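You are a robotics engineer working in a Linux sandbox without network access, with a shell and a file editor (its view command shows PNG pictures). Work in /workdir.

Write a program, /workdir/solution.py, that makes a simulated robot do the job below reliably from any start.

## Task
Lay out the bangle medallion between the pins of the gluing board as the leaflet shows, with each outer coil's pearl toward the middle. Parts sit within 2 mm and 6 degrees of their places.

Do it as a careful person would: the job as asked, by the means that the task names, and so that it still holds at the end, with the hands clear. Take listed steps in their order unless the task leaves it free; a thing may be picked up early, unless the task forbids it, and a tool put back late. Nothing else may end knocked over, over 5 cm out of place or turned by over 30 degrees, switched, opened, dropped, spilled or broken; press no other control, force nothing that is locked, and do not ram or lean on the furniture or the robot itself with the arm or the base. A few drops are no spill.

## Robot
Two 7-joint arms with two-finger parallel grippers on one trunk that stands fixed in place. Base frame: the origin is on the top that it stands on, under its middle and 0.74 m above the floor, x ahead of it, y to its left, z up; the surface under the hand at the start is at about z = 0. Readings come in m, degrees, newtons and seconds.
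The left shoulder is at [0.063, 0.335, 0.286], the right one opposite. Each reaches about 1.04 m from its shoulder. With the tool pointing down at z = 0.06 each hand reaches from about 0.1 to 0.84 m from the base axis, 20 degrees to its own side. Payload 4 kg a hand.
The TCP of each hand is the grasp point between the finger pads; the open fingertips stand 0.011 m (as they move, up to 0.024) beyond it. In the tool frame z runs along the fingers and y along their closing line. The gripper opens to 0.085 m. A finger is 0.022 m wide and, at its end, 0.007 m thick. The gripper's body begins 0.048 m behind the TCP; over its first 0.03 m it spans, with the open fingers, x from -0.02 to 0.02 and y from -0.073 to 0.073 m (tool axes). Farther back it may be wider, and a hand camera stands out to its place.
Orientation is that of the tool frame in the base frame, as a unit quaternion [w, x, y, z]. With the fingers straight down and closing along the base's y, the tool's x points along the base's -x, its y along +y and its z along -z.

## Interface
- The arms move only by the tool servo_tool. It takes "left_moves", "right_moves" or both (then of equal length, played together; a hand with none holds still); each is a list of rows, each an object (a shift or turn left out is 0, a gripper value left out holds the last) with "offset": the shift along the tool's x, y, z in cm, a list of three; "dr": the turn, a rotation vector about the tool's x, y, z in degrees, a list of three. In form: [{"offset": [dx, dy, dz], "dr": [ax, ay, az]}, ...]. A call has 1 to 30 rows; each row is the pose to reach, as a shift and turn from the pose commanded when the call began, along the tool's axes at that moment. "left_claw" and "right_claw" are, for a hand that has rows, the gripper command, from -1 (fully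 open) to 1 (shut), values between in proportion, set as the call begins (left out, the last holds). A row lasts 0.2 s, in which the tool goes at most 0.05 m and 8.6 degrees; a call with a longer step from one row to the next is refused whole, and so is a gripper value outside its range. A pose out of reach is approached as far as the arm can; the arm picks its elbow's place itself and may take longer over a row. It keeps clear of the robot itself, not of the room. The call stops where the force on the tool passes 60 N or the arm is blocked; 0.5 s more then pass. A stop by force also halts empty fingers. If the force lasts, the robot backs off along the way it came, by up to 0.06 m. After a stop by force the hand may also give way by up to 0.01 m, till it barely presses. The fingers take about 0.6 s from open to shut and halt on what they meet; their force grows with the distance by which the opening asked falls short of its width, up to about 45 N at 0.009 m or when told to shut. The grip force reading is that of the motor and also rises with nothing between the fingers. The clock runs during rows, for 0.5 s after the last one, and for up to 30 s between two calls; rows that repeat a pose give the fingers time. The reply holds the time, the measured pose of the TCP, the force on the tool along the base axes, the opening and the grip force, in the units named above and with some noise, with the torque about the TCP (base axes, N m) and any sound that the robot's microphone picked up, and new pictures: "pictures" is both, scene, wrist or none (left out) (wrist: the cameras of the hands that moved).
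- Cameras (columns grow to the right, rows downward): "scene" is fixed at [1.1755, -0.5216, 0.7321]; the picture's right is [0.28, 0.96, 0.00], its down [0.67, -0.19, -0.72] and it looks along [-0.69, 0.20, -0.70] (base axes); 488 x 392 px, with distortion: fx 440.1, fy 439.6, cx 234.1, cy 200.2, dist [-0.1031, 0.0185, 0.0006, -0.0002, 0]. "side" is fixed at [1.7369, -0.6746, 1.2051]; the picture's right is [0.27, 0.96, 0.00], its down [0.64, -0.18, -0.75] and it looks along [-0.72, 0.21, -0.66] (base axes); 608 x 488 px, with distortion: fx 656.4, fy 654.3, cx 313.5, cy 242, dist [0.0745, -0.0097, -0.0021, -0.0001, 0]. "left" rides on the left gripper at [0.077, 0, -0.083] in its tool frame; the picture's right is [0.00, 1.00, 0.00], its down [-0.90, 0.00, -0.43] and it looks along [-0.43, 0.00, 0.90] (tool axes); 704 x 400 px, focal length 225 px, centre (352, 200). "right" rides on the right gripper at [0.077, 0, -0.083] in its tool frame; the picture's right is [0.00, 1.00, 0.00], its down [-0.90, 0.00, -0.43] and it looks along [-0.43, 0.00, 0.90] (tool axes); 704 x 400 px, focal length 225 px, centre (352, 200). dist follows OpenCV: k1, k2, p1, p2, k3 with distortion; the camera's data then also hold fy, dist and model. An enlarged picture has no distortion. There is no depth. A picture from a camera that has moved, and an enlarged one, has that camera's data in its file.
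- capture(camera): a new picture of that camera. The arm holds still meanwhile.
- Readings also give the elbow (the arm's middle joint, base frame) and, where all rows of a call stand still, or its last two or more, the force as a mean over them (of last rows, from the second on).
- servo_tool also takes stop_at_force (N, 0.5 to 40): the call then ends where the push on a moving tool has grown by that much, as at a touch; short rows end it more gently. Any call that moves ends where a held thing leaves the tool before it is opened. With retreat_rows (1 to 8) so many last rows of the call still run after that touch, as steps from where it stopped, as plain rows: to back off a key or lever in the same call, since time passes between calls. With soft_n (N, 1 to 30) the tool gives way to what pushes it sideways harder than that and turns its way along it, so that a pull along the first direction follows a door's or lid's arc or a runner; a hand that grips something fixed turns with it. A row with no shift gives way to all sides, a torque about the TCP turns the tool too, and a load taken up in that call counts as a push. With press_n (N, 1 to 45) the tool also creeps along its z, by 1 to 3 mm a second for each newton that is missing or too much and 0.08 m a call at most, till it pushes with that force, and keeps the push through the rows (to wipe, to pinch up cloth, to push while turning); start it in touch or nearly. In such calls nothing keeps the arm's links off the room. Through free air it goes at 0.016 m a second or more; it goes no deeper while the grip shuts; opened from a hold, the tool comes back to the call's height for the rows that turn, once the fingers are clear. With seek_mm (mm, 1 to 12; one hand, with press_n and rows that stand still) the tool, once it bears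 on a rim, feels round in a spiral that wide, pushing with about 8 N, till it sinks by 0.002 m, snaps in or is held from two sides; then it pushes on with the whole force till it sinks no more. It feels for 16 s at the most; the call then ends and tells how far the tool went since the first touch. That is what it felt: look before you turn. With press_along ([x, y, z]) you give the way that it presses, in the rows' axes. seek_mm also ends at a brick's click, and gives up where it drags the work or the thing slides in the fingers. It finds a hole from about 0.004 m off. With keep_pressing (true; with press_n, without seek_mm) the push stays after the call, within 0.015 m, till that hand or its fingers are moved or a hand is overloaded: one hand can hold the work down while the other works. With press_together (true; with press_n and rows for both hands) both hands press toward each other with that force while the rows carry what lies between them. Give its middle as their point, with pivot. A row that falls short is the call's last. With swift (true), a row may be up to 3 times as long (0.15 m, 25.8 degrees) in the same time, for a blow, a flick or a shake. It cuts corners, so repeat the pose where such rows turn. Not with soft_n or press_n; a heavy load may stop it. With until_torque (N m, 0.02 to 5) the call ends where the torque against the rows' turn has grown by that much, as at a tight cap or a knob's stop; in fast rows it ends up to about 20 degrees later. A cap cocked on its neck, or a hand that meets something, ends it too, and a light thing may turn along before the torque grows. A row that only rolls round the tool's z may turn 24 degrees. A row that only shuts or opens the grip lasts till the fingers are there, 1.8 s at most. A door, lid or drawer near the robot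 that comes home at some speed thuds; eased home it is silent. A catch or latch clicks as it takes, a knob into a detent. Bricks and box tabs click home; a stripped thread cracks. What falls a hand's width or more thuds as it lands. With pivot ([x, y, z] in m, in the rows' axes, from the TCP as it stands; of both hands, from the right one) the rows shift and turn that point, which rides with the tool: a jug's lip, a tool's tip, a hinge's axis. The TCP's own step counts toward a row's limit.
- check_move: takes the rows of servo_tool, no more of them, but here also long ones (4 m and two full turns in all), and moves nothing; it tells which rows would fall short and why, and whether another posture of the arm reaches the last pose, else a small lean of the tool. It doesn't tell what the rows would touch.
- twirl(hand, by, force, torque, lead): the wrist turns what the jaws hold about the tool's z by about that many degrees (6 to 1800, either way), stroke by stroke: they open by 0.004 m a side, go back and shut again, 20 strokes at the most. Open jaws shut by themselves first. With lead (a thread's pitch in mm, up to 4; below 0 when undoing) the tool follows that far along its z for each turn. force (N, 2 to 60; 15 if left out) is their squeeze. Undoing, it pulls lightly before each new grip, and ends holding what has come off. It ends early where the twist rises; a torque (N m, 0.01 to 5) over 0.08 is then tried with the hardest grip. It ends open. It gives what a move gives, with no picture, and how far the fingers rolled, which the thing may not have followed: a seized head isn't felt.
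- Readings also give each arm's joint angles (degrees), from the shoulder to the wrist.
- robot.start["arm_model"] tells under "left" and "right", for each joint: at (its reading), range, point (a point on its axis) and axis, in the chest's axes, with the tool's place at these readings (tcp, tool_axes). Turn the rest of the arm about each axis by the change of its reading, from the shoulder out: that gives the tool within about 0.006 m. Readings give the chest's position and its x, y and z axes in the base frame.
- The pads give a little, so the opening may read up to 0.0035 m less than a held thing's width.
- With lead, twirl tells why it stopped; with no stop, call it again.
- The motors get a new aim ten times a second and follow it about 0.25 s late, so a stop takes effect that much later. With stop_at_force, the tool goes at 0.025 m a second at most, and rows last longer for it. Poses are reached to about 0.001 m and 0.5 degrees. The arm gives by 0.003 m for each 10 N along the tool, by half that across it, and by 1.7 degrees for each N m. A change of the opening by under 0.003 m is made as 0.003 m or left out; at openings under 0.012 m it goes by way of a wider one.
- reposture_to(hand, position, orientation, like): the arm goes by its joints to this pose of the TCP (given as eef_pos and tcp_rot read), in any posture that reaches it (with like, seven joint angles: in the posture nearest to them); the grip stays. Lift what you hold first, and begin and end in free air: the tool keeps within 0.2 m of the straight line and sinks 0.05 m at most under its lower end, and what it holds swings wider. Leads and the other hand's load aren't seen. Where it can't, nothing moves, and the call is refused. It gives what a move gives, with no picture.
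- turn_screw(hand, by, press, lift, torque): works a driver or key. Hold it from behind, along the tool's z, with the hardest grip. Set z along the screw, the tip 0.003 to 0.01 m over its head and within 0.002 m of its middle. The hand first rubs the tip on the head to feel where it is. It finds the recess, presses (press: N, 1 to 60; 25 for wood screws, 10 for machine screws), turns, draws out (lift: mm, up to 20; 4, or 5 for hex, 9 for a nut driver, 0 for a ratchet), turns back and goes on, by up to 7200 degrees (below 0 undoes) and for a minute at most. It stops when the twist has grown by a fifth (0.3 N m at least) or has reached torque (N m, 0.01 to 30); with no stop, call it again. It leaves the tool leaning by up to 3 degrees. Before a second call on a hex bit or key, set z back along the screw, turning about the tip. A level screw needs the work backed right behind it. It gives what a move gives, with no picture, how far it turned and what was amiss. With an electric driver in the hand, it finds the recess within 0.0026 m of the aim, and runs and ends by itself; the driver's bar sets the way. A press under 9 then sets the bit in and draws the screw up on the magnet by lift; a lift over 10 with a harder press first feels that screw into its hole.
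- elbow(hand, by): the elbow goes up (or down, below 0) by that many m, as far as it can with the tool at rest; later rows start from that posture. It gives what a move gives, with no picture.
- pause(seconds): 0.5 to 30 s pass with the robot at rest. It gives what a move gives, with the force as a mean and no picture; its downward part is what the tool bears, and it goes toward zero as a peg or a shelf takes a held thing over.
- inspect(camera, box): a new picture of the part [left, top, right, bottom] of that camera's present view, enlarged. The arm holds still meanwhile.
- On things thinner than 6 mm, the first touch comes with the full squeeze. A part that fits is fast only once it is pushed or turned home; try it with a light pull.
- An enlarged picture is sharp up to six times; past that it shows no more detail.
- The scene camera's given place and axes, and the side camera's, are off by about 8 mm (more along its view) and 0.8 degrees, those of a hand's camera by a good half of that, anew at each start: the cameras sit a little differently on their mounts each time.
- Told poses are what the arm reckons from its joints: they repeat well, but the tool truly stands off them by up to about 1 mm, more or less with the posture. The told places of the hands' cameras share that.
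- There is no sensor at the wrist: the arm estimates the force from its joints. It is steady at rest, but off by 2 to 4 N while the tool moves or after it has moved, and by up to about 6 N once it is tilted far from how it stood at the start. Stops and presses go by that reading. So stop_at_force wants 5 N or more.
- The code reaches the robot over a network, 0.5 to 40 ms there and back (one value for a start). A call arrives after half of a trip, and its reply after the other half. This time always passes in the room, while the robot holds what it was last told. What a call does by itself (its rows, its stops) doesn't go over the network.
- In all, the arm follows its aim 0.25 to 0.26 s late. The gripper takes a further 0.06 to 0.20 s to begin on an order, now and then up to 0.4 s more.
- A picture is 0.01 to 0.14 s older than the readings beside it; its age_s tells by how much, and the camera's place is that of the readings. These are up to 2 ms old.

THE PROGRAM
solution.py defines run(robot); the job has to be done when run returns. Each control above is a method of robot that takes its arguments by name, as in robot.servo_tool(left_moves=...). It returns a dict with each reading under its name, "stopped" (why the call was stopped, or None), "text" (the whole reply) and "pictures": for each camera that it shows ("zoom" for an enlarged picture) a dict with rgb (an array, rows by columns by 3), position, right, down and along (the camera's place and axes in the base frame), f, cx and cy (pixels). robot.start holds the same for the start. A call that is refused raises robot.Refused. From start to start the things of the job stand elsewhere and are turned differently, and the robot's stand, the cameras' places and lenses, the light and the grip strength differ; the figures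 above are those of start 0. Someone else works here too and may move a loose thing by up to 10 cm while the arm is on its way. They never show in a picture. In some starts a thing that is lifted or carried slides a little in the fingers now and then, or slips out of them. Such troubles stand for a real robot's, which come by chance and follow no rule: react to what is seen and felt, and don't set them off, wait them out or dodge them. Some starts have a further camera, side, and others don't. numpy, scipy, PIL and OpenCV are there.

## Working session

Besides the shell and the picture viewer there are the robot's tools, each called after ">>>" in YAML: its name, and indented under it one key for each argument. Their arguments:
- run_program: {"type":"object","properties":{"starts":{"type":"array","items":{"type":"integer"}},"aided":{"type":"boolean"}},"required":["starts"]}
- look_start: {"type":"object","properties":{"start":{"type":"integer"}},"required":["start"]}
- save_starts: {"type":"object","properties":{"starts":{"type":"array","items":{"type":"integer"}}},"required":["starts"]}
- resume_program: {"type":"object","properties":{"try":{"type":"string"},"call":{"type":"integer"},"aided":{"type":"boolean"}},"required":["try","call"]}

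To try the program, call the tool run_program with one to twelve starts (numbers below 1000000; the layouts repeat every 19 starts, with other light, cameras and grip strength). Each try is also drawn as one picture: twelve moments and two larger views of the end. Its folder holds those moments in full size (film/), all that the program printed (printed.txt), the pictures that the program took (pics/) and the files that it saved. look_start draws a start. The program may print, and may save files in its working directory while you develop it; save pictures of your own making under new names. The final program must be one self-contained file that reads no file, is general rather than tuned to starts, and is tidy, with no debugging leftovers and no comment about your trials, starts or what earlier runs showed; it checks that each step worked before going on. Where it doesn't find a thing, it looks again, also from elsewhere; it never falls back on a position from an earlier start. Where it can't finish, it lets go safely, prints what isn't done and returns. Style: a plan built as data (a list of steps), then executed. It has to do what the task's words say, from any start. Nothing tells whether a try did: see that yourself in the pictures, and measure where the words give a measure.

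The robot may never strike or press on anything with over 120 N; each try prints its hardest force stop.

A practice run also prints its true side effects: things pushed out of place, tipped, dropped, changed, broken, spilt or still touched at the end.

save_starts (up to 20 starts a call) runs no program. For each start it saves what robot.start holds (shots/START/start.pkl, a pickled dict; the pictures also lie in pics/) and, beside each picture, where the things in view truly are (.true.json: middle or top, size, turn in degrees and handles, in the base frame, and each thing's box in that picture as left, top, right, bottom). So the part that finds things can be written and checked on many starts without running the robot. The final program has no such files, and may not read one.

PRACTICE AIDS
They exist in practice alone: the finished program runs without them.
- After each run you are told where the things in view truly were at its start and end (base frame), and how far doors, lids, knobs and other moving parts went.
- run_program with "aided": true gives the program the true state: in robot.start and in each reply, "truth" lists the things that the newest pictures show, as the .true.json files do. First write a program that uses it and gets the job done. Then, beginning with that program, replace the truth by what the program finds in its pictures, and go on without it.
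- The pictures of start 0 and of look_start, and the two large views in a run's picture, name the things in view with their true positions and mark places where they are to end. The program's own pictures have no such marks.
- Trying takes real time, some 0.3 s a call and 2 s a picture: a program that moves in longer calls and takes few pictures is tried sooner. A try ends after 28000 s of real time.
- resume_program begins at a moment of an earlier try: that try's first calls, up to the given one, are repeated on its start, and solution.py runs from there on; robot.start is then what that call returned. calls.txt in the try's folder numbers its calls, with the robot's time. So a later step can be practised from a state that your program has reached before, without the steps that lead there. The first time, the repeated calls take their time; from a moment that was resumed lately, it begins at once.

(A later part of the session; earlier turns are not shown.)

```bash
cd /workdir; cat src/80_job.py
```

```text
# ---------------------------------------------------------------- the work

class Job:
    def __init__(self, robot):
        self.robot = robot
        self.arm = self.board = self.leaflet = None
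        self.views = []     # those of the last survey
        self.rests, self.stands, self.loose = [], [], []
        self.fallen = []    # where a part that has left the fingers may lie
        self.laid, self.doubtful = [], set()    # steps; the doubtful ones lie only near their seats
        self.held = None    # a Part whose frame is given in the tool's
        self.grips = []     # the tool poses at which the present step has taken hold so far
        self.awkward = []   # the places at which it has found parts that it can't get at
        self.handled = False    # whether a part has been moved since the review began

    # ------------------------------------------------------------ getting ready

    def prepare(self):
        """Find the board, give the work to the nearer arm, calibrate its camera and survey the table."""
        pictures = self.robot.start["pictures"].values()
        guesses = sorted((spot_board(View(picture), (400, 0), 900, 2.0) for picture in pictures), key=lambda g: -g[0])
        arms = [Arm(self.robot, side) for side in ("left", "right")]
        for _, self.board in guesses:
            self.arm, idle = sorted(arms, key=lambda arm: length(arm.shoulder - origin(self.board)))
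            try:
                idle.park()
                self.arm.lift(LOOK_HEIGHT)
                self.arm.sweep(tool_pose([*origin(self.board)[:2], LOOK_HEIGHT], self.outward() + 90))
                self.arm.home = self.arm.reply
                self.seek_board()
                self.calibrate()
                self.survey()
                return
            except Setback as setback:
                print(f"Getting ready: {setback}.")
        raise Setback("the work can't be made out")

    def outward(self):
        return bearing(origin(self.board) - self.arm.shoulder)

    def seek_board(self):
        """Find the board roughly. With parts on it its two ends look alike, and then the lesser turn counts."""
        for twist in (90, 270):
            self.travel(self.arm.viewpoint(origin(self.board), 330, self.outward() + twist, ahead=12), opening=WIDEST)
            score, board = spot_board(self.arm.look(), origin(self.board), 300, 1.0)
            if score > (0.3 if self.laid else 0.55):
                reverse = self.laid and abs(yaw_of(inverse(self.board) @ board)) > 90
                self.board = board @ about(Z, 180 if reverse else 0)
                return
        raise Setback("the gluing board isn't in sight")

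    def look_over_board(self):
        """Measure the board's place from above, seeking it first if it has been moved."""
        for _ in range(2):
            view = self.look_down_at(self.board, 125)
            found = view and refit_board(view, self.board, self.taken())
            if found and found.share > 0.4:
                self.board = level(origin(found.frame), yaw_of(found.frame))
                return
            self.seek_board()
        raise Setback("the board's marks can't be made out")

    def calibrate(self):
        """Look at the board from all round to learn how the camera sits on the hand."""
        arm, sightings = self.arm, []
        for twist, tilt in ((90, 0), (135, -25), (180, 0), (225, 20), (270, 0)):
            arm.sweep(arm.viewpoint(origin(self.board), 200, self.outward() + twist, tilt, 10))
            view = arm.look(origin(self.board), 85)
            found = refit_board(view, self.board)
            if found.count > 120:
                sightings.append((view.told, inverse(view.camera) @ found.frame))
                arm.mount, self.board = solve_mount(sightings)
                patch = apply(found.frame, lattice(*[np.arange(-20, 21, 4)] * 2, [0]))
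                colour = np.nanmedian(view.colours(patch[None])[0], 0)
                arm.cast = arm.cast + colour - colour.mean() - CREAM
        if len(sightings) < 4:
            raise Setback("the board's marks can't be made out")

    def survey(self):
        """Map the leaflet, the holders and the loose parts from above the board."""
        arm, middle, views, points = self.arm, origin(self.board) * [1, 1, 0], [], []
        arm.move(raised(arm.tool, 30), pace=15, opening=WIDEST)
        for twist, shifts in ((270, (-1, 1)), (90, (1, -1))):
            heading, pair = self.outward() + twist, []
            for shift in shifts:
                aside = shift * toward(self.outward())
                self.travel(arm.viewpoint(middle + 50 * aside, 400, heading))
                pair.append(arm.look())
                views.append(arm.look(middle + 200 * aside + 130 * toward(heading), 210))
            points.append(stereo_points(*pair))
        if self.leaflet is None:
            points = np.vstack(points)
            self.leaflet = find_leaflet(points[length(points[:, :2] - middle[:2]) < WORK_HALF + 100])
        self.views, self.loose = views, [part for part in self.loose if part.traced]
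        for kind in dict.fromkeys(step.kind for step in PLAN):
            missing = (sum(step.kind is kind and step not in self.laid for step in PLAN)
                       - sum(part.kind is kind for part in self.loose))
            for frame, view in islice(self.sightings(kind), max(missing, 0)):
                self.note(Part(kind, frame), view)

    def sightings(self, kind):
        """The frames at which the last survey may show a part not yet known, likeliest first, each with its view."""
        screen, given = self.relief(0), []
        finds = [(score + 0.15 * (height == BOARD_HEIGHT) + 0.1 * (height == STAND_HEIGHT), frame, view)
                 for view in self.views for height in kind.levels
                 for score, frame in spot(view, kind, level([*origin(self.board)[:2], height]), WORK_HALF, 1.25)]
        for _, frame, view in sorted(finds, key=lambda find: -find[0]):
            sight = np.linspace(origin(frame) + 25 * Z, origin(view.camera), 40)
            if (self.may_lie(frame) and self.is_new(kind, frame) and screen.gap(np.eye(4), sight) > 0
                    and all(apart(frame, other) > 14 for other in given)):
                given.append(frame)
                yield frame, view

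    def taken(self):
        """Where the parts lie, in the board's frame."""
        return [step.seat for step in self.laid] + [inverse(self.board) @ part.frame for part in self.loose]

    def may_lie(self, frame):
        """Whether a frame has the board's height just where it is over the board."""
        local = origin(inverse(self.board) @ frame)
        return (np.abs(local[:2]) < BOARD_HALF).all() == (origin(frame)[2] > BOARD_HEIGHT - 1)

    def is_new(self, kind, frame):
        """Whether a part there would be none of those known, nor a piece of one."""
        alike = {COIL: (COIL, CENTRE), PEARL: (PEARL, COIL)}.get(kind, (kind,))
        loose = [part.frame for part in self.loose if part.kind in alike]
        laid = [self.board @ step.seat for step in self.laid if step.kind in alike]
        on_top = 0.65 * kind.body[0][1] + 0.15 * lean_of(frame)
        return (all(apart(frame, other) > 0.7 * kind.radius + 12 for other in loose)
                and all(apart(frame, other) > 12 or origin(frame - other)[2] > on_top for other in laid))

    def note(self, part, view):
        """Enter a loose part, and the holder that it lies on."""
        self.loose.append(part)
        if part.kind is PEARL and part.traced:
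            self.stands = [other for other in self.stands if apart(other, part.frame) > 16]
            if abs(origin(part.frame)[2] - STAND_HEIGHT) < 2:
                self.stands.append(level([*origin(part.frame)[:2], 0]))
        rest = find_rest(view, part.frame) if part.kind is BANGLE else None
        if rest is not None:
            self.rests = [other for other in self.rests if apart(other, rest) > 40] + [rest]

    def relief(self, margin, without=None):
        relief = Relief(origin(self.board), margin)
        relief.add_block(self.board, BOARD_HALF, 0)
        relief.add_post(pose(self.arm.shoulder), 55, 0)
        for x, y, radius, height in PINS:
            relief.add_post(self.board @ pose((x, y, 0)), radius, height)
        for stand in self.stands:
            relief.add_post(stand, 14, STAND_HEIGHT)
        for rest in self.rests:
            relief.add_block(rest, (60, 25), 7)
            for side in (-1, 1):
                relief.add_block(rest @ pose(17 * side * Y), (60, 3), REST_HEIGHT)
        for part in self.loose + [Part(step.kind, self.board @ step.seat) for step in self.laid]:
            for radius, height in part.kind.body if part is not without else ():
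                relief.add_post(part.frame, radius, height)
        if self.leaflet is not None:
            relief.add_leaflet(*self.leaflet)
        return relief

    # ------------------------------------------------------------ moving about

    def travel(self, goal, **options):
        """Move through free air, by way of another pose if something stands in the straight way."""
        self.arm.straighten()
        arm, start, relief = self.arm, self.arm.tool, self.relief(2)
        widths = (arm.opening, options.get("opening", arm.opening))
        skin = hand_skin(min(widths), max(widths))
        if self.held:
            skin = np.vstack([skin, apply(self.held.frame, circle(self.held.kind.radius, 16).points)])
        room = min(6, relief.gap(start, skin) - 1, relief.gap(goal, skin) - 1)

        def clear(first, second):
            poses = arm.path(first, second, 10)
            return arm.spans(poses[:-1]).all() and relief.gap(poses, skin).min() > room

        pace = 25 if self.held else 40
        if not clear(start, goal):
            straight = arm.path(start, goal, 10)
            shifts = pose(lattice(*[np.arange(-150, 151, 50)] * 2, (0, 25, 70, 150)))
            stops = np.concatenate([shifts @ end for end in (start, straight[len(straight) // 2], goal)])
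            detours = length(origin(stops - start)) + length(origin(stops - goal)) + origin(stops)[:, 2]
            usable = arm.spans(stops) & (relief.gap(stops, skin) > room)
            stop = next((stop for stop in stops[usable][np.argsort(detours[usable])]
                         if clear(start, stop) and clear(stop, goal)), None)
            if stop is None:
                raise Setback("there is no clear way")
            arm.sweep(stop, pace)
        arm.sweep(goal, pace, **options)

    def go_over(self, frame, slant=3, twist=None):
        """Bring the camera close over a frame, as near that slant and twist as there is room for; whether there is."""
        arm = self.arm
        heading, tilt, distance = lattice(np.arange(0, 360, 10), np.arange(-50, 21, 10), (165, 200, 250, 320)).T
        tools = arm.viewpoint(origin(frame), distance, heading, tilt, np.clip(slant - tilt, 3, 30))
        cost = arm.strain(tools) + distance / 25 + np.abs(arm.twist_of(tools) - (twist or arm.twist_of(arm.tool))) / 60
        cost[self.relief(4).gap(tools, hand_skin(30, WIDEST)) < 15] = np.inf
        if np.isfinite(cost.min()):
            self.travel(tools[cost.argmin()], opening=WIDEST)
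        return np.isfinite(cost.min())

    def look_down_at(self, frame, radius, slant=3, twist=None):
        return self.arm.look(origin(frame), radius) if self.go_over(frame, slant, twist) else None

    def hover(self, tool):
        """The pose straight above at which the hand and its load pass over the work."""
        lowest = apply(tool, hand_skin(0, 0))[:, 2].min()
        if self.held:
            lowest = min(lowest, origin(tool @ self.held.frame)[2])
        return raised(tool, max(CARRY_HEIGHT - lowest, 12))

    # ------------------------------------------------------------ choosing poses

    def releases(self, step, held, reliefs):
        """The tool poses that leave a part held like this on its seat, and their costs."""
        seats = self.board @ step.seat @ about(Z, np.arange(0, 360, 360 if step.keyed else 7.5))
        tools = seats @ inverse(held)
        skin = hand_skin(step.kind.width, step.kind.width + RELEASE_ROOM)
        drop, wary_drop = (np.maximum(1.0 - relief.gap(tools, skin), 0.4) for relief in reliefs)
        tools = raised(tools, drop)
        cost = self.arm.strain(tools) + (drop + 0.2 * wary_drop) * (2 if step.keyed else 0.2)
        return tools, np.where(drop < LONGEST_DROP, cost, np.inf)

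    def grips_on(self, part):
        """The tool poses that could take the part, were it alone, and their costs."""
        arm, kind = self.arm, part.kind
        heading, tilt, aside, depth = lattice(
            np.arange(0, 360, 5), np.arange(-55, 46, 5), np.linspace(-1, 1, 9), (0.75, 1, 1.4, 1.8)).T
        cost = 3 * aside ** 2 + 8 * np.abs(depth - 1) + np.maximum(tilt, 0) / 3
        aside, depth = aside * (PAD_HALF - 0.8 * kind.bite), depth * kind.bite
        contact = np.column_stack([aside, 0 * tilt, fingertip(kind.width) - depth])
        tools = tool_pose(origin(part.frame @ pose(kind.waist * Z)), heading, tilt) @ pose(-contact)
        cost += arm.strain(tools) + np.abs(arm.twist_of(tools) - arm.twist_of(arm.tool)) / 120
        cost += 60 * np.abs(tools[:, :3, 1] @ part.frame[:3, 2])
        for earlier in self.grips:
            cost += 8 * (apart(tools, earlier) < 30) * (np.abs(wrapped(heading - heading_of(earlier))) < 20)
        corners = apply(inverse(part.frame) @ tools, lattice([-PAD_HALF, PAD_HALF], [0], [fingertip(kind.width)]))
        usable = np.isfinite(cost + arm.strain(raised(tools, 40))) & (corners[..., 2].min(1) >= kind.lowest)
        return tools[usable], cost[usable]

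    def refusals(self, part):
        """How often the present step has found no room for the fingers at this part."""
        return sum(apart(part.frame, place) < 10 for place in self.awkward)

    def choose_grip(self, step, part):
        """The tool pose and the opening that take the part best, given what stands about it and where it has to go."""
        tools, plain_cost = self.grips_on(part)
        daring = 0.4 * min(self.refusals(part), 3)
        close, near, wide = (self.relief(margin - daring, part) for margin in MARGINS)
        least, best, width = np.inf, None, part.kind.width
        for room, surcharge in APPROACHES:
            cost, skin = plain_cost + surcharge, hand_skin(width, width + room)
            for batch in np.array_split(np.argsort(cost), len(cost) // 100 + 1):
                if not len(batch) or cost[batch[0]] >= least:
                    break
                lack = np.maximum(0.5 - close.gap(tools[batch], skin), 0)
                cost[batch] += np.where(lack > part.kind.graze, np.inf, 10 * lack)
                for relief, penalty in ((near, 5), (wide, 3)):
                    cost[batch] += np.where(relief.gap(tools[batch], skin) < 0.5, penalty, 0)
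                for index in batch[cost[batch] < least]:
< truncated lines 262-294 >
...rue) if best else None

    def leads(self, step):
        """Places to seek the step's part: where it fell or was last seen, then those that a new survey shows."""
        def preference(part):
            return self.refusals(part), not part.traced, apart(part.frame, self.board @ step.seat)

        def known():
            for part in sorted((part for part in self.loose if part.kind is step.kind), key=preference):
                self.loose.remove(part)
                yield part.frame

        fallen, self.fallen = self.fallen, []
        yield from fallen or islice(known(), 1)
        self.survey()
        yield from known()
        yield from (frame for frame, _ in islice(self.sightings(step.kind), 8))

    def seek(self, step):
        """A loose part for the step, seen from close by; or None."""
        for lead in self.leads(step):
            view = self.look_down_at(lead, step.kind.radius + 22, step.kind.slant)
            part = view and self.make_out(view, step.kind, lead, 14)
            if part:
                if part.kind is PEARL and origin(part.frame)[2] < BOARD_HEIGHT - 2:
                    part.frame = self.sound(part.frame, view)
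                self.note(part, view)
                return part
        return None

    def sound(self, pearl, view):
        """A pearl's frame on its stand or on the table, whichever a second, slanting view bears out."""
        other, sight = self.look_down_at(pearl, 25, 30), origin(pearl - view.camera) + PEARL.waist * Z
        for height in (STAND_HEIGHT, 0) if other else ():
            guess = pose(sight * (height - origin(pearl)[2]) / sight[2]) @ pearl
            found = locate(other, PEARL, guess)
            if found and apart(found.frame, guess) < 3:
                return guess
        return pearl

    def find(self, step):
        part = self.seek(step)
        if not part:
            raise Setback(f"no loose {step.kind.name} is in sight")
        return part

    def behold(self, kind, frame):
        """The part at about that frame, seen from where the hand is; or None."""
        return locate(self.arm.look(origin(frame @ pose(kind.waist * Z)), kind.radius + 8), kind, frame)

    def pick(self, step, part):
        arm, kind = self.arm, part.kind
        for _ in range(3):
            (grip, opening), planned = self.choose_grip(step, part), part.frame
            try:
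                self.travel(self.hover(grip), opening=opening)
            except Setback:
                self.grips.append(grip)
                raise
            found = self.behold(kind, planned)
            if not found:
                part.traced = False
                raise Setback("it is no longer where it was")
            part.frame = grounded(kind, steadied(found.frame, planned))
            if length(origin(part.frame - planned)) < 2.5 and length(turn_of(inverse(planned) @ part.frame)) < 5:
                break
        self.grips.append(pose(origin(part.frame - planned)) @ grip)
        if not arm.lower(self.grips[-1]):
            raise Setback("the fingers met something")
        arm.grasp(kind.width, kind.force)
        if not arm.holds:
            arm.set_opening(opening)
            raise Setback("the fingers closed on nothing")
        self.held = Part(kind, inverse(arm.tool) @ part.frame)
        self.loose.remove(part)
        arm.move(self.hover(arm.aim), pace=10)

    def check_hold(self):
        """See how the part sits in the fingers now. A ball may lie too dark there; the feel of it then has to do."""
        frame = self.arm.tool @ self.held.frame
        found = self.arm.holds and self.behold(self.held.kind, frame)
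        if found:
            self.held.frame = inverse(self.arm.tool) @ steadied(found.frame, frame)
        elif not (self.arm.holds and self.held.kind.ball):
            raise Setback("it isn't to be seen in the fingers")

    def check_board(self, step):
        """Measure the board's place about a seat anew, in this posture of the arm."""
        view = self.arm.look(apply(self.board, [0.7 * origin(step.seat)])[0], 85)
        curves = board_curves(view, self.board, self.taken())
        found = fit([view], curves, self.board, (1.5, 0.7, 0.15, 0.7), (2.5, 1.5, 1, 0.7))
        if found.share < 0.2:
            raise Setback("the board isn't where it was")
        self.board = level(origin(found.frame), yaw_of(found.frame))

    def place(self, step):
        arm = self.arm
        self.travel(self.hover(self.choose_release(step)))
        self.check_board(step)
        for _ in range(5):
            self.check_hold()
            goal = self.choose_release(step)
            height, turn = origin(arm.tool - goal)[2], length(turn_of(inverse(goal) @ arm.tool))
            if height < 1.5 and apart(arm.tool, goal) < 1.5 and turn < 2 and arm.settle(goal):
                break
            if height < 7:
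                arm.move(raised(arm.aim, 10 - height), pace=10)
            arm.move(raised(goal, 10), pace=10)
            arm.settle(raised(goal, 10))
            if not arm.lower(goal):
                arm.move(raised(arm.tool, 8), pace=10)
        else:
            raise Setback("it doesn't go down between the pins")
        return self.let_go(self.board @ step.seat)

    def let_go(self, landing):
        """Open the fingers and lift them; gives the part, which counts as loose at its landing place."""
        part = Part(self.held.kind, landing, traced=True)
        self.arm.set_opening(part.kind.width + RELEASE_ROOM)
        self.held = None
        self.loose.append(part)
        self.arm.move(self.hover(self.arm.aim), pace=8)
        return part

    def free_bangle(self, step, part):
        """Push a bangle that leans on a pin or a coil from within, up over those below it, till it falls home."""
        arm, lying = self.arm, inverse(self.board) @ part.frame
        self.travel(tool_pose(origin(self.board) + 65 * Z, self.outward() + 180), opening=CENTRE.width + 4.5)
        self.check_board(step)
        seat, frame = self.board @ step.seat, self.board @ lying
        downhill = bearing(origin(seat - frame) + 25 * frame[:3, 2])
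        slack = np.sqrt(BANGLE_BORE ** 2 - (arm.opening / 2 + 7) ** 2) - PAD_HALF
        depth = max(origin(lying)[2] - BANGLE_BORE * np.sin(np.radians(lean_of(lying))) - 1, DISC + 1)
        middles = tool_pose(origin(self.board) + (depth + fingertip(arm.opening)) * Z, downhill + np.array([0, 180]))
        shift, climb = apart(frame, seat), max(origin(step.seat)[2] + 1 - depth, 0)
        beyond, rise = np.transpose([(-3 - shift, 0), (-shift, 0), (-shift / 2, climb / 2), (0, climb), (2.3, climb)])
        push = (pose(np.outer(slack + beyond, toward(downhill)) + np.outer(rise, Z))
                @ middles[arm.strain(middles).argmin()])
        self.travel(self.hover(push[0]))
        if arm.lower(push[0]):
            arm.follow(push[1:], stop_at_force=8)
            arm.move(raised(push[0], climb), pace=3)
        arm.move(self.hover(arm.aim), pace=8)

    def roll_pearl(self, step, part):
        """Roll a pearl to the middle of its coil, under the edge of one tilted fingertip."""
        arm, miss = self.arm, origin(inverse(self.board @ step.seat) @ part.frame) * [1, 1, 0]
        way = ROLL_HEIGHT * Z + np.outer(np.linspace(1, -1, 5), miss * min(1, 3.5 / length(miss)))
        edge = np.array([-PAD_HALF, ROLL_OPENING / 2 + 3.5, fingertip(ROLL_OPENING)])

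        def stroke():
            return tool_pose(apply(self.board @ step.seat, way), self.outward() + 180, -32) @ pose(-edge)

        self.travel(self.hover(stroke()[0]), opening=ROLL_OPENING)
        self.check_board(step)
        arm.move(raised(stroke()[0], 7), pace=10)
        arm.settle(raised(stroke()[0], 7))
        if arm.lower(stroke()[0]):
            arm.follow(stroke()[1:])
        arm.move(raised(arm.aim, 4), pace=1)
        arm.move(self.hover(arm.aim), pace=8)
        self.go_over(self.board @ step.seat)

    def pinch(self, step):
        """Shut the fingers about the seat from two sides; that centres a fluffy part better than sight can."""
        arm, kind = self.arm, step.kind

        def around(turn):
            middle = origin(self.board @ step.seat) + (kind.waist - 5 + fingertip(kind.width)) * Z
            return tool_pose(middle, self.outward() + turn)

        for turn in (135, 225):
            self.travel(self.hover(around(turn)), opening=kind.width + 24)
            self.check_board(step)
            if arm.lower(around(turn)):
                arm.grasp(kind.width, kind.force)
                arm.set_opening(kind.width + 14)
            arm.move(self.hover(arm.aim), pace=8)
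        self.go_over(self.board @ step.seat)

    def measure(self, step, part):
        """Measure a part that lies about its seat against the board; whether it is seen there."""
        if step.kind is BANGLE:
            views, guess = [], inverse(self.board) @ part.frame
            for twist in sorted((90, 270), key=lambda twist: abs(twist - self.arm.twist_of(self.arm.tool))):
                view = self.look_down_at(self.board @ step.seat, 45, 30, twist)
                if not view:
                    return False
                self.check_board(step)
                view.told = inverse(self.board) @ view.told
                views.append(view)
            found = top_bangle(views, step.seat, guess)
        else:
            self.check_board(step)
            found = self.behold(step.kind, part.frame)
        if found:
            part.frame = self.board @ found.frame if step.kind is BANGLE else found.frame
        return bool(found)

    def attempt(self, step, lenience):
        """One try at a step; gives the part and whether it is then seen on its seat."""
        def done():
            return self.measure(step, part) and seated(step, self.board, part.frame, lenience)

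        part = self.find(step)
        close = apart(part.frame, self.board @ step.seat) < 9
        if close and done():
            return part, True
        self.handled = True
        if close and step.kind is BANGLE:
            self.free_bangle(step, part)
        elif close and step.kind is PEARL:
            self.roll_pearl(step, part)
        elif not (close and step.pinched):
            self.pick(step, part)
            part = self.place(step)
        if step.pinched:
            self.pinch(step)
        part.frame = self.board @ step.seat
        return part, done()

    def recover(self):
        """Get the hand up and empty after a setback."""
        arm, held = self.arm, self.held
        trail = arm.trail[::-2]
        arm.follow(arm.path(arm.aim, raised(arm.aim, 4), 4))
        if held and not arm.holds:
            self.held = None
            for tool in trail:
                below = level(origin(tool @ held.frame) * [1, 1, 0])
                if all(apart(below, other) > 10 for other in self.fallen):
                    self.fallen.append(raised(below, 0 if self.may_lie(below) else BOARD_HEIGHT))
        arm.straighten()
        arm.move(self.hover(arm.aim), pace=10)
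        if self.held:
            self.travel(self.hover(self.grips[-1]))
            arm.lower(raised(self.grips[-1], 0.5))
            self.let_go(arm.tool @ held.frame)

    def work(self, step, leniences):
        """Carry out a step, judging each result by the next lenience; after a setback, take stock and start afresh."""
        self.grips, self.awkward, setbacks, shaken = [], [], 0, False
        while leniences and setbacks < MOST_SETBACKS:
            try:
                if shaken:
                    self.recover()
                    self.look_over_board()
                if shaken and setbacks > 1:
                    self.survey()
                shaken = False
                part, done = self.attempt(step, leniences[0])
                if done:
                    return self.enter(step, part)
                print(f"{step.name}: it doesn't lie on its seat yet.")
                leniences = leniences[1:]
            except (Setback, self.robot.Refused) as setback:
                print(f"{step.name}: {setback}.")
                setbacks, shaken = setbacks + 1, True
        self.recover()
        part = self.find(step)
        if apart(part.frame, self.board @ step.seat) > 9:
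            raise Setback(f"the {step.name} can't be laid")
        self.enter(step, part)
        self.doubtful.add(step)

    def enter(self, step, part):
        self.loose.remove(part)
        self.laid.append(step)
        self.doubtful.discard(step)

    def review(self):
        """Look at each part again and put it right if need be; whether all could be left as it was."""
        self.handled = False
        self.look_over_board()
        for step in PLAN:
            if not step.covered and step not in self.doubtful:
                self.laid.remove(step)
                self.loose.append(Part(step.kind, self.board @ step.seat, traced=True))
                self.work(step, MENDING)
        return not self.handled

    def retire(self):
        """Let go of what is held and take the hand clear of the work."""
        try:
            self.recover()
            self.travel(tool_pose([*origin(self.board)[:2], 200], self.outward() + 180), opening=WIDEST)
        except (Setback, self.robot.Refused) as setback:
            print(f"The hand can't be taken clear: {setback}.")


def steadied(frame, earlier):
    """A part's new frame, its turn averaged with the earlier one where the change is within what pictures can tell."""
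    turn = yaw_of(inverse(earlier) @ frame)
    return frame @ about(Z, -turn / 2) if abs(turn) < 4.5 else frame


def grounded(kind, frame):
    """A part's frame, brought halfway to the height that it must have if it lies flat at one of its levels."""
    misses = origin(frame)[2] - np.array(kind.levels)
    miss = misses[np.abs(misses).argmin()]
    return raised(frame, -0.5 * miss) if abs(miss) < 2 and lean_of(frame) < 3 else frame


def seated(step, board, frame, lenience):
    """Whether a part lies on its seat: within the step's own limits at lenience 0, within the task's at 1."""
    miss = inverse(board @ step.seat) @ frame
    misses = (apart(miss, pose()), abs(origin(miss)[2]), lean_of(miss), abs(yaw_of(miss)) * step.keyed)
    limits = np.array([step.play, step.rise, 4.5, 3.5])
    return bool((misses < limits + lenience * (TOLERANCES - limits)).all())


def run(robot):
    job = Job(robot)
    try:
        job.prepare()
        for step in PLAN:
            if step.kind.elusive:
                job.seek(step)
        for step in PLAN:
            job.work(step, LAYING)
        for _ in range(2):
            if job.review():
                break
    except (Setback, robot.Refused) as setback:
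        print(f"Stopping: {setback}.")
    job.retire()
    left = [step.name for step in PLAN if step not in job.laid or step in job.doubtful]
    print(f"Not done, or not seen to be: {', '.join(left)}." if left else "The medallion is laid out.")
```

```bash
cd /workdir; cat src/70_plan.py; cat src/45_parts.py
```

```text
# ---------------------------------------------------------------- the plan

@dataclass(frozen=True, eq=False)
class Step:
    name: str
    kind: Kind
    seat: np.ndarray        # in the board's frame
    play: float             # how far it may be seen to lie beside its seat
    rise: float = 2.0       # and how far over or under it
    keyed: bool = False     # whether its turn matters
    pinched: bool = False   # whether it is centred with the fingers once it is down
    covered: bool = False   # whether later parts hide it


DISC = CENTRE.body[0][1]
BANGLE_ROOM = 0.4       # the coils go this far outward, so that the bangles pass them freely
PLAN = [
    Step("centre piece", CENTRE, pose(), play=1.0, covered=True),
    *(Step(f"coil {n + 1}", COIL, level(SLOTS[n], SLOT_ANGLES[n] + 180) @ pose(-BANGLE_ROOM * X), play=1.0, keyed=True)
      for n in range(8)),
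    *(Step(f"bangle {n + 1}", BANGLE, pose((DISC + 3 * n) * Z), play=1.8, rise=1.0, covered=n < 2) for n in range(3)),
    Step("pearl", PEARL, pose(DISC * Z), play=1.15),
    Step("hanging ring", RING, pose(POST), play=1.6),
    Step("pompom", POMPOM, pose(NEST), play=1.3, pinched=True),
]
TOLERANCES = np.array([2.0, 2.0, 6.0, 6.0])         # the task's: sideways, upward, lean and turn
LAYING = (0, 0, 0, 0.2, 0.4, 0.6, 0.6, 0.8, 1, 1)   # the lenience of each attempt at a step
MENDING = (1.3, 1, 1, 1, 1)                         # the same in the review, which only touches what is plainly amiss

MOST_SETBACKS = 10                      # in one step
ROLL_OPENING = 15.0                     # puts the idle finger between the centre coil and the bangles
ROLL_HEIGHT = 7.5                       # over the pearl's foot, so that the finger bears on it lightly
CARRY_HEIGHT = 48.0                     # of the fingertips or of the foot of what they hold
APPROACHES = ((13.0, 0), (5.0, 10))     # the opening beyond the part's width as the fingers come, and its cost
RELEASE_ROOM = 4.0                      # the same as they go
LONGEST_DROP = 20.0
MARGINS = (0.6, 2.0, 5.0)               # the room about the fingers: needed, good and ample


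# ---------------------------------------------------------------- the parts

# A part's frame lies in the middle of its foot; a coil's x points to its pearl.
# The groove between a coil's turns: its radius at every 6 degrees.
GROOVE = np.array([
    937, 962, 990, 1012, 1019, 1033, 1059, 1078, 1087, 1096, 1105, 1119, 1127, 1130, 1132, 1132, 1141, 1145, 1135,
    1131, 1132, 1131, 1123, 1114, 1107, 1094, 1084, 1075, 1066, 1061, 1054, 1044, 1036, 1037, 1039, 1038, 1040,
    1046, 1060, 1075, 1075, 1068, 1070, 1074, 1080, 1084, 1084, 1080, 1078, 1082, 1092, 1098, 1087, 1084, 1088,
    1103, 1116, 1118, 1126, 1137, 1153, 1181, 1192, 1204, 1219, 1234, 1240, 1246, 1258, 1269, 1287, 1285, 1291,
    1302, 1307, 1308, 1318, 1325, 1324, 1315, 1311, 1312, 1315, 1304, 1294, 1289, 1279, 1273, 1278, 1262, 1255,
    1248, 1250, 1242, 1238, 1240, 1246, 1259, 1260, 1258, 1258, 1263, 1268, 1267, 1261, 1262, 1261, 1263, 1260,
    1257, 1254, 1249, 1256, 1268, 1269, 1271, 1285, 1299, 1317, 1324, 1344, 1368, 1385, 1423]) / 100
GROOVE_ANGLES = -86.6 + 6.0 * np.arange(len(GROOVE))
GROOVE_HEIGHT = 9.8
GROOVE_POINTS = GROOVE[:, None] * toward(GROOVE_ANGLES) + GROOVE_HEIGHT * Z
# Ways in which a fallen coil may lie on other things.
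TUMBLES = np.array([pose(5 * Z), pose(10 * Z)] + [
    pose((2 + lean / 4) * Z, lean * toward(way)) for lean in (12, 24, 36, 48) for way in range(0, 360, 720 // lean)])
BANGLE_BORE = 30.5
REST_HEIGHT = 16.0
STAND_HEIGHT = 12.0


@dataclass(frozen=True, eq=False)
class Mark:
    """How a part shows from above: a ring whose tone is higher than in the rings beside it."""
    tone: tuple
    ring: tuple
    beside: tuple       # the last of these lies outside the part
    contrast: float
    warm: tuple         # the usual range of the ring's own colour; sunlight or shade may take it beyond
    pink: tuple
    height: float
    wound: bool = False     # whether lines run round it, which tell it even among its like


@dataclass(frozen=True, eq=False)
class Kind:
    name: str
    body: tuple         # pairs of radius and height
    levels: tuple       # the heights at which it may lie, likeliest first
    mark: Mark
    curves: list
    width: float        # between the pads
    waist: float        # the height at which the pads take it
    bite: float         # how far inside the pads' edges that point should lie
    lowest: float       # how low the fingertips may go
    graze: float = 0.0  # how far they may press into what it lies on
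    force: float = 12   # the least with which the pads should press
    share: float = 0.3  # of its curves, what has to be seen
    reaches: tuple = (3, 1.5, 0.8, 0.6)
    slant: float = 3    # the angle from above at which it is best measured
    ball: bool = False
    elusive: bool = False   # easily mistaken from afar and easily knocked, so it is sought before the work begins

    @property
    def radius(self):
        return self.body[0][0]


@dataclass(eq=False)
class Part:
    kind: Kind
    frame: np.ndarray
    traced: bool = False    # whether its place is known from more than a survey


def tube(radius, height, girth, tone, contrast):
    return [circle(radius, 90, height * Z, tone=tone, contrast=contrast, side=side, swell=side * girth)
            for side in (1, -1)]


def ball(radius, height, tone, contrast):
    return [circle(0, 72, height * Z, tone=tone, contrast=contrast, side=1, swell=radius)]


CENTRE = Kind(
    "centre piece", ((33.5, 1.2), (15, 11)), (0, BOARD_HEIGHT),
    Mark(PINK, (19, 31), ((0, 13), (36, 42)), 0.2, (0, 0.5), (0.5, 1.2), 1),
    [circle(33.15, 120, 0.6 * Z, tone=PINK, contrast=0.2, side=1, swell=0.4)],
    width=29.5, waist=8, bite=4.5, lowest=2.5)
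COIL = Kind(
    "coil", ((15, 10),), (0, BOARD_HEIGHT),
    Mark(BROWN, (9, 14), ((19, 25),), 0.2, (0.3, 1.1), (-0.5, -0.09), 8, wound=True),
    [Curve(GROOVE_POINTS, unit(np.gradient(GROOVE_POINTS, axis=0)))],
    width=29.5, waist=9, bite=4, lowest=1, share=0.72, reaches=(0.8, 0.6, 0.5))
BANGLE = Kind(
    "bangle", ((33.5, 3),), (REST_HEIGHT, 0, BOARD_HEIGHT + 10),
    Mark(GREEN, (30.5, 33.5), ((26, 29), (35, 38)), 0.1, (-1.5, 0.4), (-4, -0.15), 1.5),
    tube(31.95, 1.5, 1.25, GREEN, 0.25),
    width=66.8, waist=1.5, bite=3.3, lowest=-4, graze=2.3, share=0.45, reaches=(3, 1.6, 1.2), slant=25)
PEARL = Kind(
    "pearl", ((4.5, 9),), (STAND_HEIGHT, 0, BOARD_HEIGHT),
    Mark(BRIGHT, (0, 3), ((5.5, 8.5),), 0.1, (0, 0.5), (-0.25, 0.15), 4.5),
    ball(4.45, 4.5, None, 0.15),
    width=8.8, waist=4.5, bite=1.8, lowest=2.5, share=0.45, reaches=(2, 1, 0.6), ball=True, elusive=True)
RING = Kind(
    "hanging ring", ((24, 7),), (0, BOARD_HEIGHT),
    Mark(WARM, (17.5, 23.5), ((10, 15), (26, 31)), 0.2, (0.8, 2.5), (-0.9, 0.3), 3.5),
    tube(20.5, 3.5, 3.5, WARM, 0.2),
    width=48, waist=3.5, bite=2.5, lowest=0.8)
POMPOM = Kind(
    "pompom", ((22, 40),), (0, BOARD_HEIGHT),
    Mark(RED, (0, 19), ((27, 35),), 0.8, (1, 3), (1, 3), 17),
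    ball(21.5, 15.5, RED, 0.3),
    width=38, waist=17, bite=8, lowest=5, force=5, reaches=(6, 5, 5), ball=True)


def spot(view, kind, around, half, step=1.0):
    """Where the view shows the kind's mark near a level frame: pairs of (score, frame), odd colours last."""
    mark = kind.mark
    chart = Chart(view, raised(around, mark.height), half, step)
    tone = chart.tone(mark.tone)
    score = chart.band(tone, *mark.ring) - np.max([chart.band(tone, *ring) for ring in mark.beside], 0)
    if mark.wound:
        score += 8 * (chart.roundness(mark.ring[0] - 2, mark.ring[1] + 2.5) - 0.2)
    colours, whole = chart.band(chart.logs, *mark.ring), chart.band(chart.seen, *mark.ring)
    spokes = toward(np.arange(48) * 7.5)[:, :2] / step
    found = []
    for cell in chart.peaks(score, 12, mark.contrast):
        tints = np.array([WARM, PINK]) @ colours[tuple(cell)]
        oddness = np.abs(tints - np.clip(tints, *np.transpose([mark.warm, mark.pink]))) @ (1, 2)
        if whole[tuple(cell)] > 0.8 and oddness < 0.45:
            ring, outside = (chart.read(tone, cell + np.multiply.outer(np.linspace(*radii, 5), spokes)).mean(0)
                             for radii in (mark.ring, mark.beside[-1]))
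            weakest = (ring - outside).reshape(8, -1).mean(1).min()
            merit = (score[tuple(cell)] + 2 * weakest) / 3 - 5 * (oddness > 0) - oddness
            found.append((merit, raised(chart.frame_at(cell), -mark.height)))
    return sorted(found, key=lambda pair: -pair[0])


def top_bangle(views, seat, guess):
    """The pose of the uppermost of the bangles stacked about a seat, from views on opposite sides; or None."""
    curves = [replace(curve, upper=True, swell=1.5 * curve.side) for curve in BANGLE.curves]
    ways = np.arange(6) * 60.0
    starts = [guess, seat, raised(seat, -3), *(seat @ pose(2 * toward(ways) + 3 * Z, 6 * toward(ways - 90)))]
    found = best_fit(fit(views, curves, start, (3, 3, 8, 0.01), (3, 1.6, 1)) for start in starts)
    return found if found.share > BANGLE.share else None


def align_groove(view, guess, doubt):
    """The coil's pose near the guess at which its groove lies on the darkest lines."""
    chart = Chart(view, guess @ pose(GROOVE_HEIGHT * Z), 15 + doubt, 0.25)
    bright = chart.tone(BRIGHT)
    lines = np.clip(cv2.GaussianBlur(bright, (0, 0), 3) - cv2.GaussianBlur(bright, (0, 0), 0.7), -0.2, 0.2)
    reach, best = int(15 / chart.step), (-np.inf, guess)
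    for yaw in range(0, 360, 8):
        pattern = np.zeros((2 * reach + 1,) * 2, np.float32)
        pattern[tuple(np.rint(apply(about(Z, yaw), GROOVE_POINTS)[:, :2] / chart.step).astype(int).T + reach)] = 1
        _, score, _, (column, row) = cv2.minMaxLoc(cv2.matchTemplate(lines, pattern, cv2.TM_CCORR))
        if score > best[0]:
            best = (score, chart.frame_at((row + reach, column + reach), yaw) @ pose(-GROOVE_HEIGHT * Z))
    return best[1]


def groove_turn(view, frame):
    """How far a coil is turned from the frame, told by the ends and the bends of its groove."""
    def bends(unwound):
        blurs = [ndimage.gaussian_filter(unwound, (1, width), mode=("wrap", "nearest")) for width in (1.5, 6)]
        lines = np.clip(blurs[0] - blurs[1], -0.25, 0.25)
        return np.fft.rfft(lines - ndimage.gaussian_filter1d(lines, 7, axis=0, mode="wrap"), axis=0)

    radii, angles = np.arange(7, 16, 0.1), np.arange(GROOVE_ANGLES[0] - 3, GROOVE_ANGLES[-1] + 4).astype(int)
    pattern = np.zeros((360, len(radii)))
    beside = radii - np.interp(angles, GROOVE_ANGLES, GROOVE)[:, None]
    np.add.at(pattern, angles % 360, -0.6 * np.exp(-5 * beside ** 2))
    points = apply(frame, toward(np.arange(360.0))[:, None] * radii[:, None] + GROOVE_HEIGHT * Z)
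    seen = np.nan_to_num(view.colours(points) @ BRIGHT)
    return wrapped(np.fft.irfft((bends(seen) * bends(pattern).conj()).sum(1), 1440).argmax() / 4)


def locate(view, kind, guess, doubt=4.0):
    """The part's pose within the doubt of the guess, or None if the view doesn't show it there."""
    def refine(start, lean):
        return fit([view], kind.curves, start, (3, 0.1 if kind.ball else 3, lean, 0.01), kind.reaches)

    hub = kind.curves[0].points[0]
    sight = unit(origin(inverse(guess) @ view.camera) - hub)
    if kind.ball and sight[2] < 0.55:
        # From the side, a ball's outline tells its height rather than its distance: turn it to face the camera.
        swivel = pose(hub, np.degrees(np.arccos(sight[2])) * unit(np.cross(Z, sight))) @ pose(-hub)
        found = locate(view, kind, guess @ swivel, doubt)
        return found and replace(found, frame=found.frame @ inverse(swivel))
    if kind is COIL:
        starts = [align_groove(view, guess, doubt)]
    else:
        count = round(doubt / kind.reaches[0] / 1.5)
        ticks = np.arange(-count, count + 1) * doubt / max(count, 1)
        starts = guess @ pose(lattice(ticks, ticks, [0]))
    lean = 0.01 if kind.ball else 8
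    found = best_fit(refine(start, lean) for start in starts)
    plain = refine(pose(origin(found.frame - guess)) @ guess @ about(Z, yaw_of(inverse(guess) @ found.frame)), 0.01)
    if plain.count > 0.9 * found.count:
        found, lean = plain, 0.01
    for _ in range(3 if kind is COIL else 0):
        found = refine(found.frame @ about(Z, groove_turn(view, found.frame)), lean)
    middle = origin(found.frame @ pose(kind.waist * Z))
    facing = unit(origin(view.camera) - middle) @ found.frame[:3, 2]
    needed = kind.share * (np.clip(facing / 0.8, 0.8, 1) ** 1.5 if kind is COIL else 1)
    if kind is PEARL and np.median(view.colours(middle + lattice([-2, 0, 2], [-2, 0, 2], [0])[None]) @ RED) > 0.18:
        return None
    return found if found.share > needed and found.count > 15 else None
```

```bash
cd /workdir; cat dev/crop.py dev/pics.py dev/final_check.py dev/t80.py; cat runs/039_start91/printed.txt; ls runs/039_start91; ls runs/039_start91/pics | tail -8
```

```text
# crop.py RUN x y z half first [last] : crops about a point from the pictures of a run
import sys,glob,json,cv2,numpy as np
run=sys.argv[1]; P=np.array(sys.argv[2:5],float)/1000; half=float(sys.argv[5])/1000; first=int(sys.argv[6]); last=int(sys.argv[7]) if len(sys.argv)>7 else 10**6
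ims=[]
for f in sorted(glob.glob(f'/workdir/runs/{run}/pics/*.png'),key=lambda f:int(f.split('/')[-1].split('_')[0])):
    n=int(f.split('/')[-1].split('_')[0])
    if not first<=n<=last: continue
    j=json.load(open(f[:-4]+'.json')); im=cv2.imread(f)
    R=np.array([j['right'],j['down'],j['along']]); C=np.array(j['position'])
    t=np.linspace(-half,half,160); X,Y=np.meshgrid(t,-t); Q=(np.stack([X,Y,0*X],-1)+P-C)@R.T
    u=(Q[...,:2]/Q[...,2:]*j['f']+[j['cx'],j['cy']]).astype(np.float32)
    c=u[80,80]
    if not(0<c[0]<im.shape[1] and 0<c[1]<im.shape[0]) or j['f']<300: continue
    o=cv2.remap(im,u,None,cv2.INTER_CUBIC); cv2.putText(o,str(n),(2,12),0,0.45,(255,255,255),1); ims.append(o)
ims=ims[:48]
while len(ims)%8: ims.append(np.zeros_like(ims[0]))
cv2.imwrite('/workdir/dev/a.png',np.vstack([np.hstack(ims[i:i+8]) for i in range(0,len(ims),8)]))
import sys,glob,cv2,numpy as np
run=sys.argv[1]; first,last=int(sys.argv[2]),int(sys.argv[3]); ims=[]
for f in sorted(glob.glob(f'/workdir/runs/{run}/pics/*.png'),key=lambda f:int(f.split('/')[-1].split('_')[0])):
    n=int(f.split('/')[-1].split('_')[0])
    if first<=n<=last:
        o=cv2.resize(cv2.imread(f),(352,200),interpolation=cv2.INTER_AREA); cv2.putText(o,str(n),(2,16),0,0.6,(255,255,255),2); ims.append(o)
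ims=ims[:24]
while len(ims)%4: ims.append(np.zeros_like(ims[0]))
cv2.imwrite('/workdir/dev/a.png',np.vstack([np.hstack(ims[i:i+4]) for i in range(0,len(ims),4)]))
# measures the parts against the board in the review pictures of a run (no calibration needed)
from env import *
def pic(f):
    j=json.load(open(f[:-4]+'.json')); return View(dict(j,rgb=cv2.imread(f)[...,::-1]))
def files(run): return {int(f.split('/')[-1].split('_')[0]):f for f in glob.glob(f'/workdir/runs/{run}/pics/*.png')}
def rel(run,nb,npart,step,board):
    F=files(run); vb,vp=pic(F[nb]),pic(F[npart]); taken=[s.seat for s in PLAN]
    b=refit_board(vb,board,taken); b=fit([vb],board_curves(vb,b.frame,taken),b.frame,(3,3,1,1),(1.5,1,0.7))
    p=locate(vp,step.kind,b.frame@step.seat,6)
    m=inverse(b.frame@step.seat)@p.frame
    return origin(m).round(1),round(yaw_of(m),1),round(lean_of(m),1),round(b.share,2),b.count
if __name__=='__main__':
    B=level([497,-451,18],-135)
    print(rel('031_start61',539,540,PLAN[7],B),rel('031_start61',539,538,PLAN[7],B))
    F=files('031_start63'); print(sorted(F)[-14:])
from env import *
runs=sorted(r.split('/')[-2] for r in glob.glob('/workdir/runs/*/views.pkl'))
first=True
for run in runs:
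    if int(run[:3]) not in (21,29,30,34,36): continue
    E=pickle.load(open(f'/workdir/runs/{run}/views.pkl','rb')); rows=[]
    for e in E:
        if e['tag']!='measure': continue
        f=[f for f in e['fits'] if f['kind']=='pompom' and f['frame'] is not None]; t=[t for t in e['truth'] if t['name']=='tight pompom']
        if not f or not t: continue
        if first: print(t[0]); first=False
        b=[x for e2 in E for x in e2['truth'] if x['name']=='gluing board'][-1]; c=1000*np.array(b['centre'])
        c=min(([496.5,-450.9,0],[531.6,-486.4,0],[522,425.6,0],[486.6,461,0]),key=lambda p:length(p-c))
        B=level(c,-135 if c[1]<0 else -45); T=origin(inverse(B@pose(NEST))@pose(1000*np.array(t[0]['centre'])))
        m=origin(inverse(e['board']@pose(NEST))@f[0]['frame'])
        rows.append('m%s T%s yaw %d tilt %s'%(m[:2].round(1),T.round(1),t[0]['yaw'],t[0]['tilt']))
    print(run,' | '.join(rows))
coil 3: it doesn't lie on its seat yet.
bangle 2: it doesn't lie on its seat yet.
pompom: the arm stopped short (stopped in row 5 (right hand): the held thing left the tool; the commanded pose is now the measured one).
pompom: it doesn't lie on its seat yet.
The medallion is laid out.
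calls.txt
film
film.png
pics
printed.txt
solution.py
662_zoom.json
662_zoom.png
664_zoom.json
664_zoom.png
665_zoom.json
665_zoom.png
666_zoom.json
666_zoom.png
```

```bash
cd /workdir/dev; python3 crop.py 039_start91 557 -390.5 33 45 590 666; cp a.png b1.png; python3 pics.py 039_start91 586 620
```

```text
(no output)
```

View /workdir/dev/b1.png

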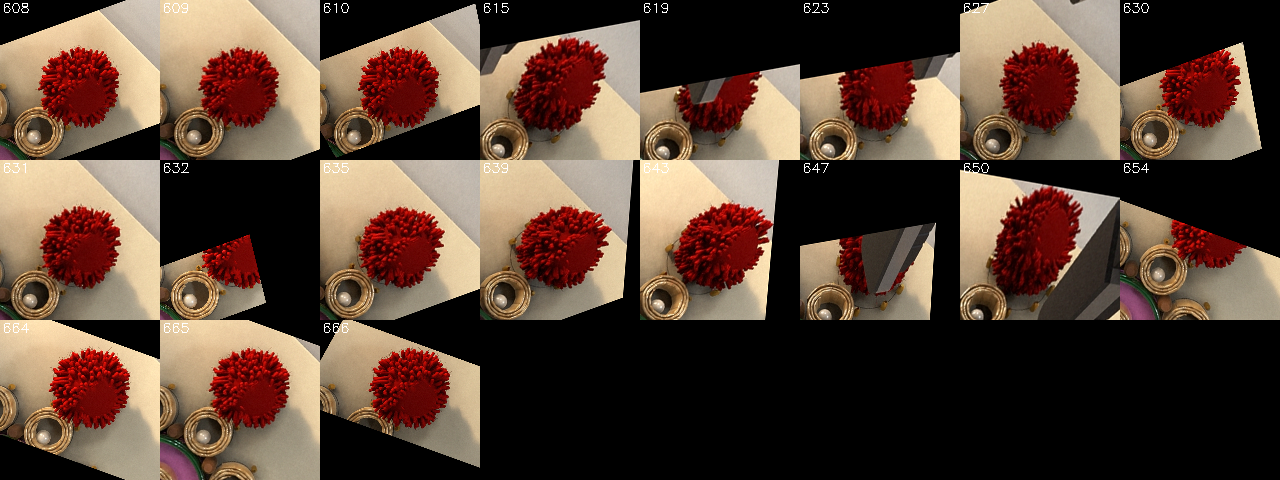

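View /workdir/dev/a.png

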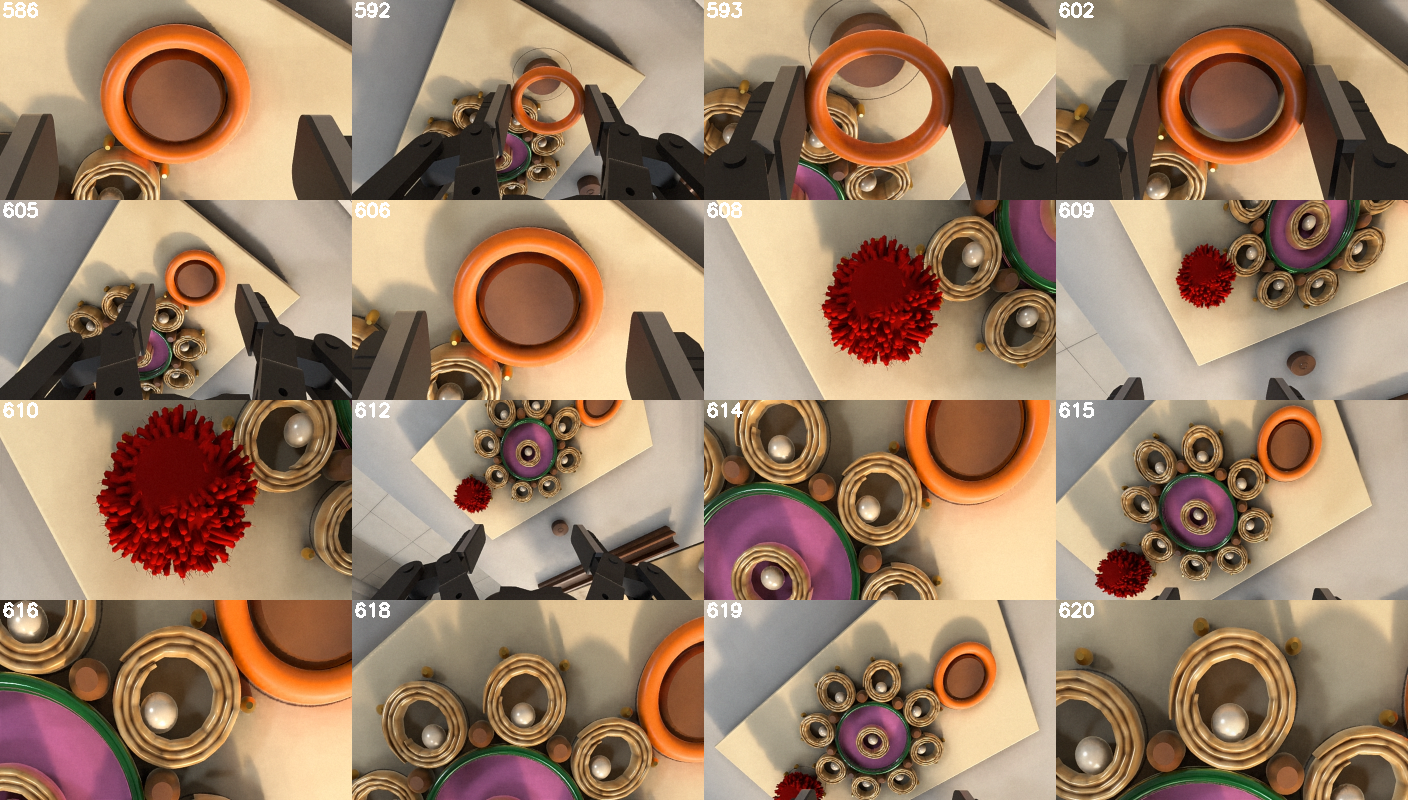

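```bash
cd /workdir/dev; cat > t90.py <<'EOF'
import glob,cv2,numpy as np,sys
ims=[]
for r in sorted(glob.glob('/workdir/runs/039_*')):
    fs=sorted(glob.glob(r+'/pics/*.png'),key=lambda f:int(f.split('/')[-1].split('_')[0]))
    o=cv2.resize(cv2.imread(fs[-1]),(352,200),interpolation=cv2.INTER_AREA); cv2.putText(o,r[-2:],(2,16),0,0.6,(255,255,255),2); ims.append(o)
cv2.imwrite('b1.png',np.vstack([np.hstack(ims[i:i+4]) for i in range(0,12,4)]))
EOF
python3 t90.py; grep -n "left the tool\|stopped" ../runs/039_start91/calls.txt | head; grep -c . ../runs/039_start91/calls.txt; python3 pics.py 039_start91 455 530
```

```text
622
```

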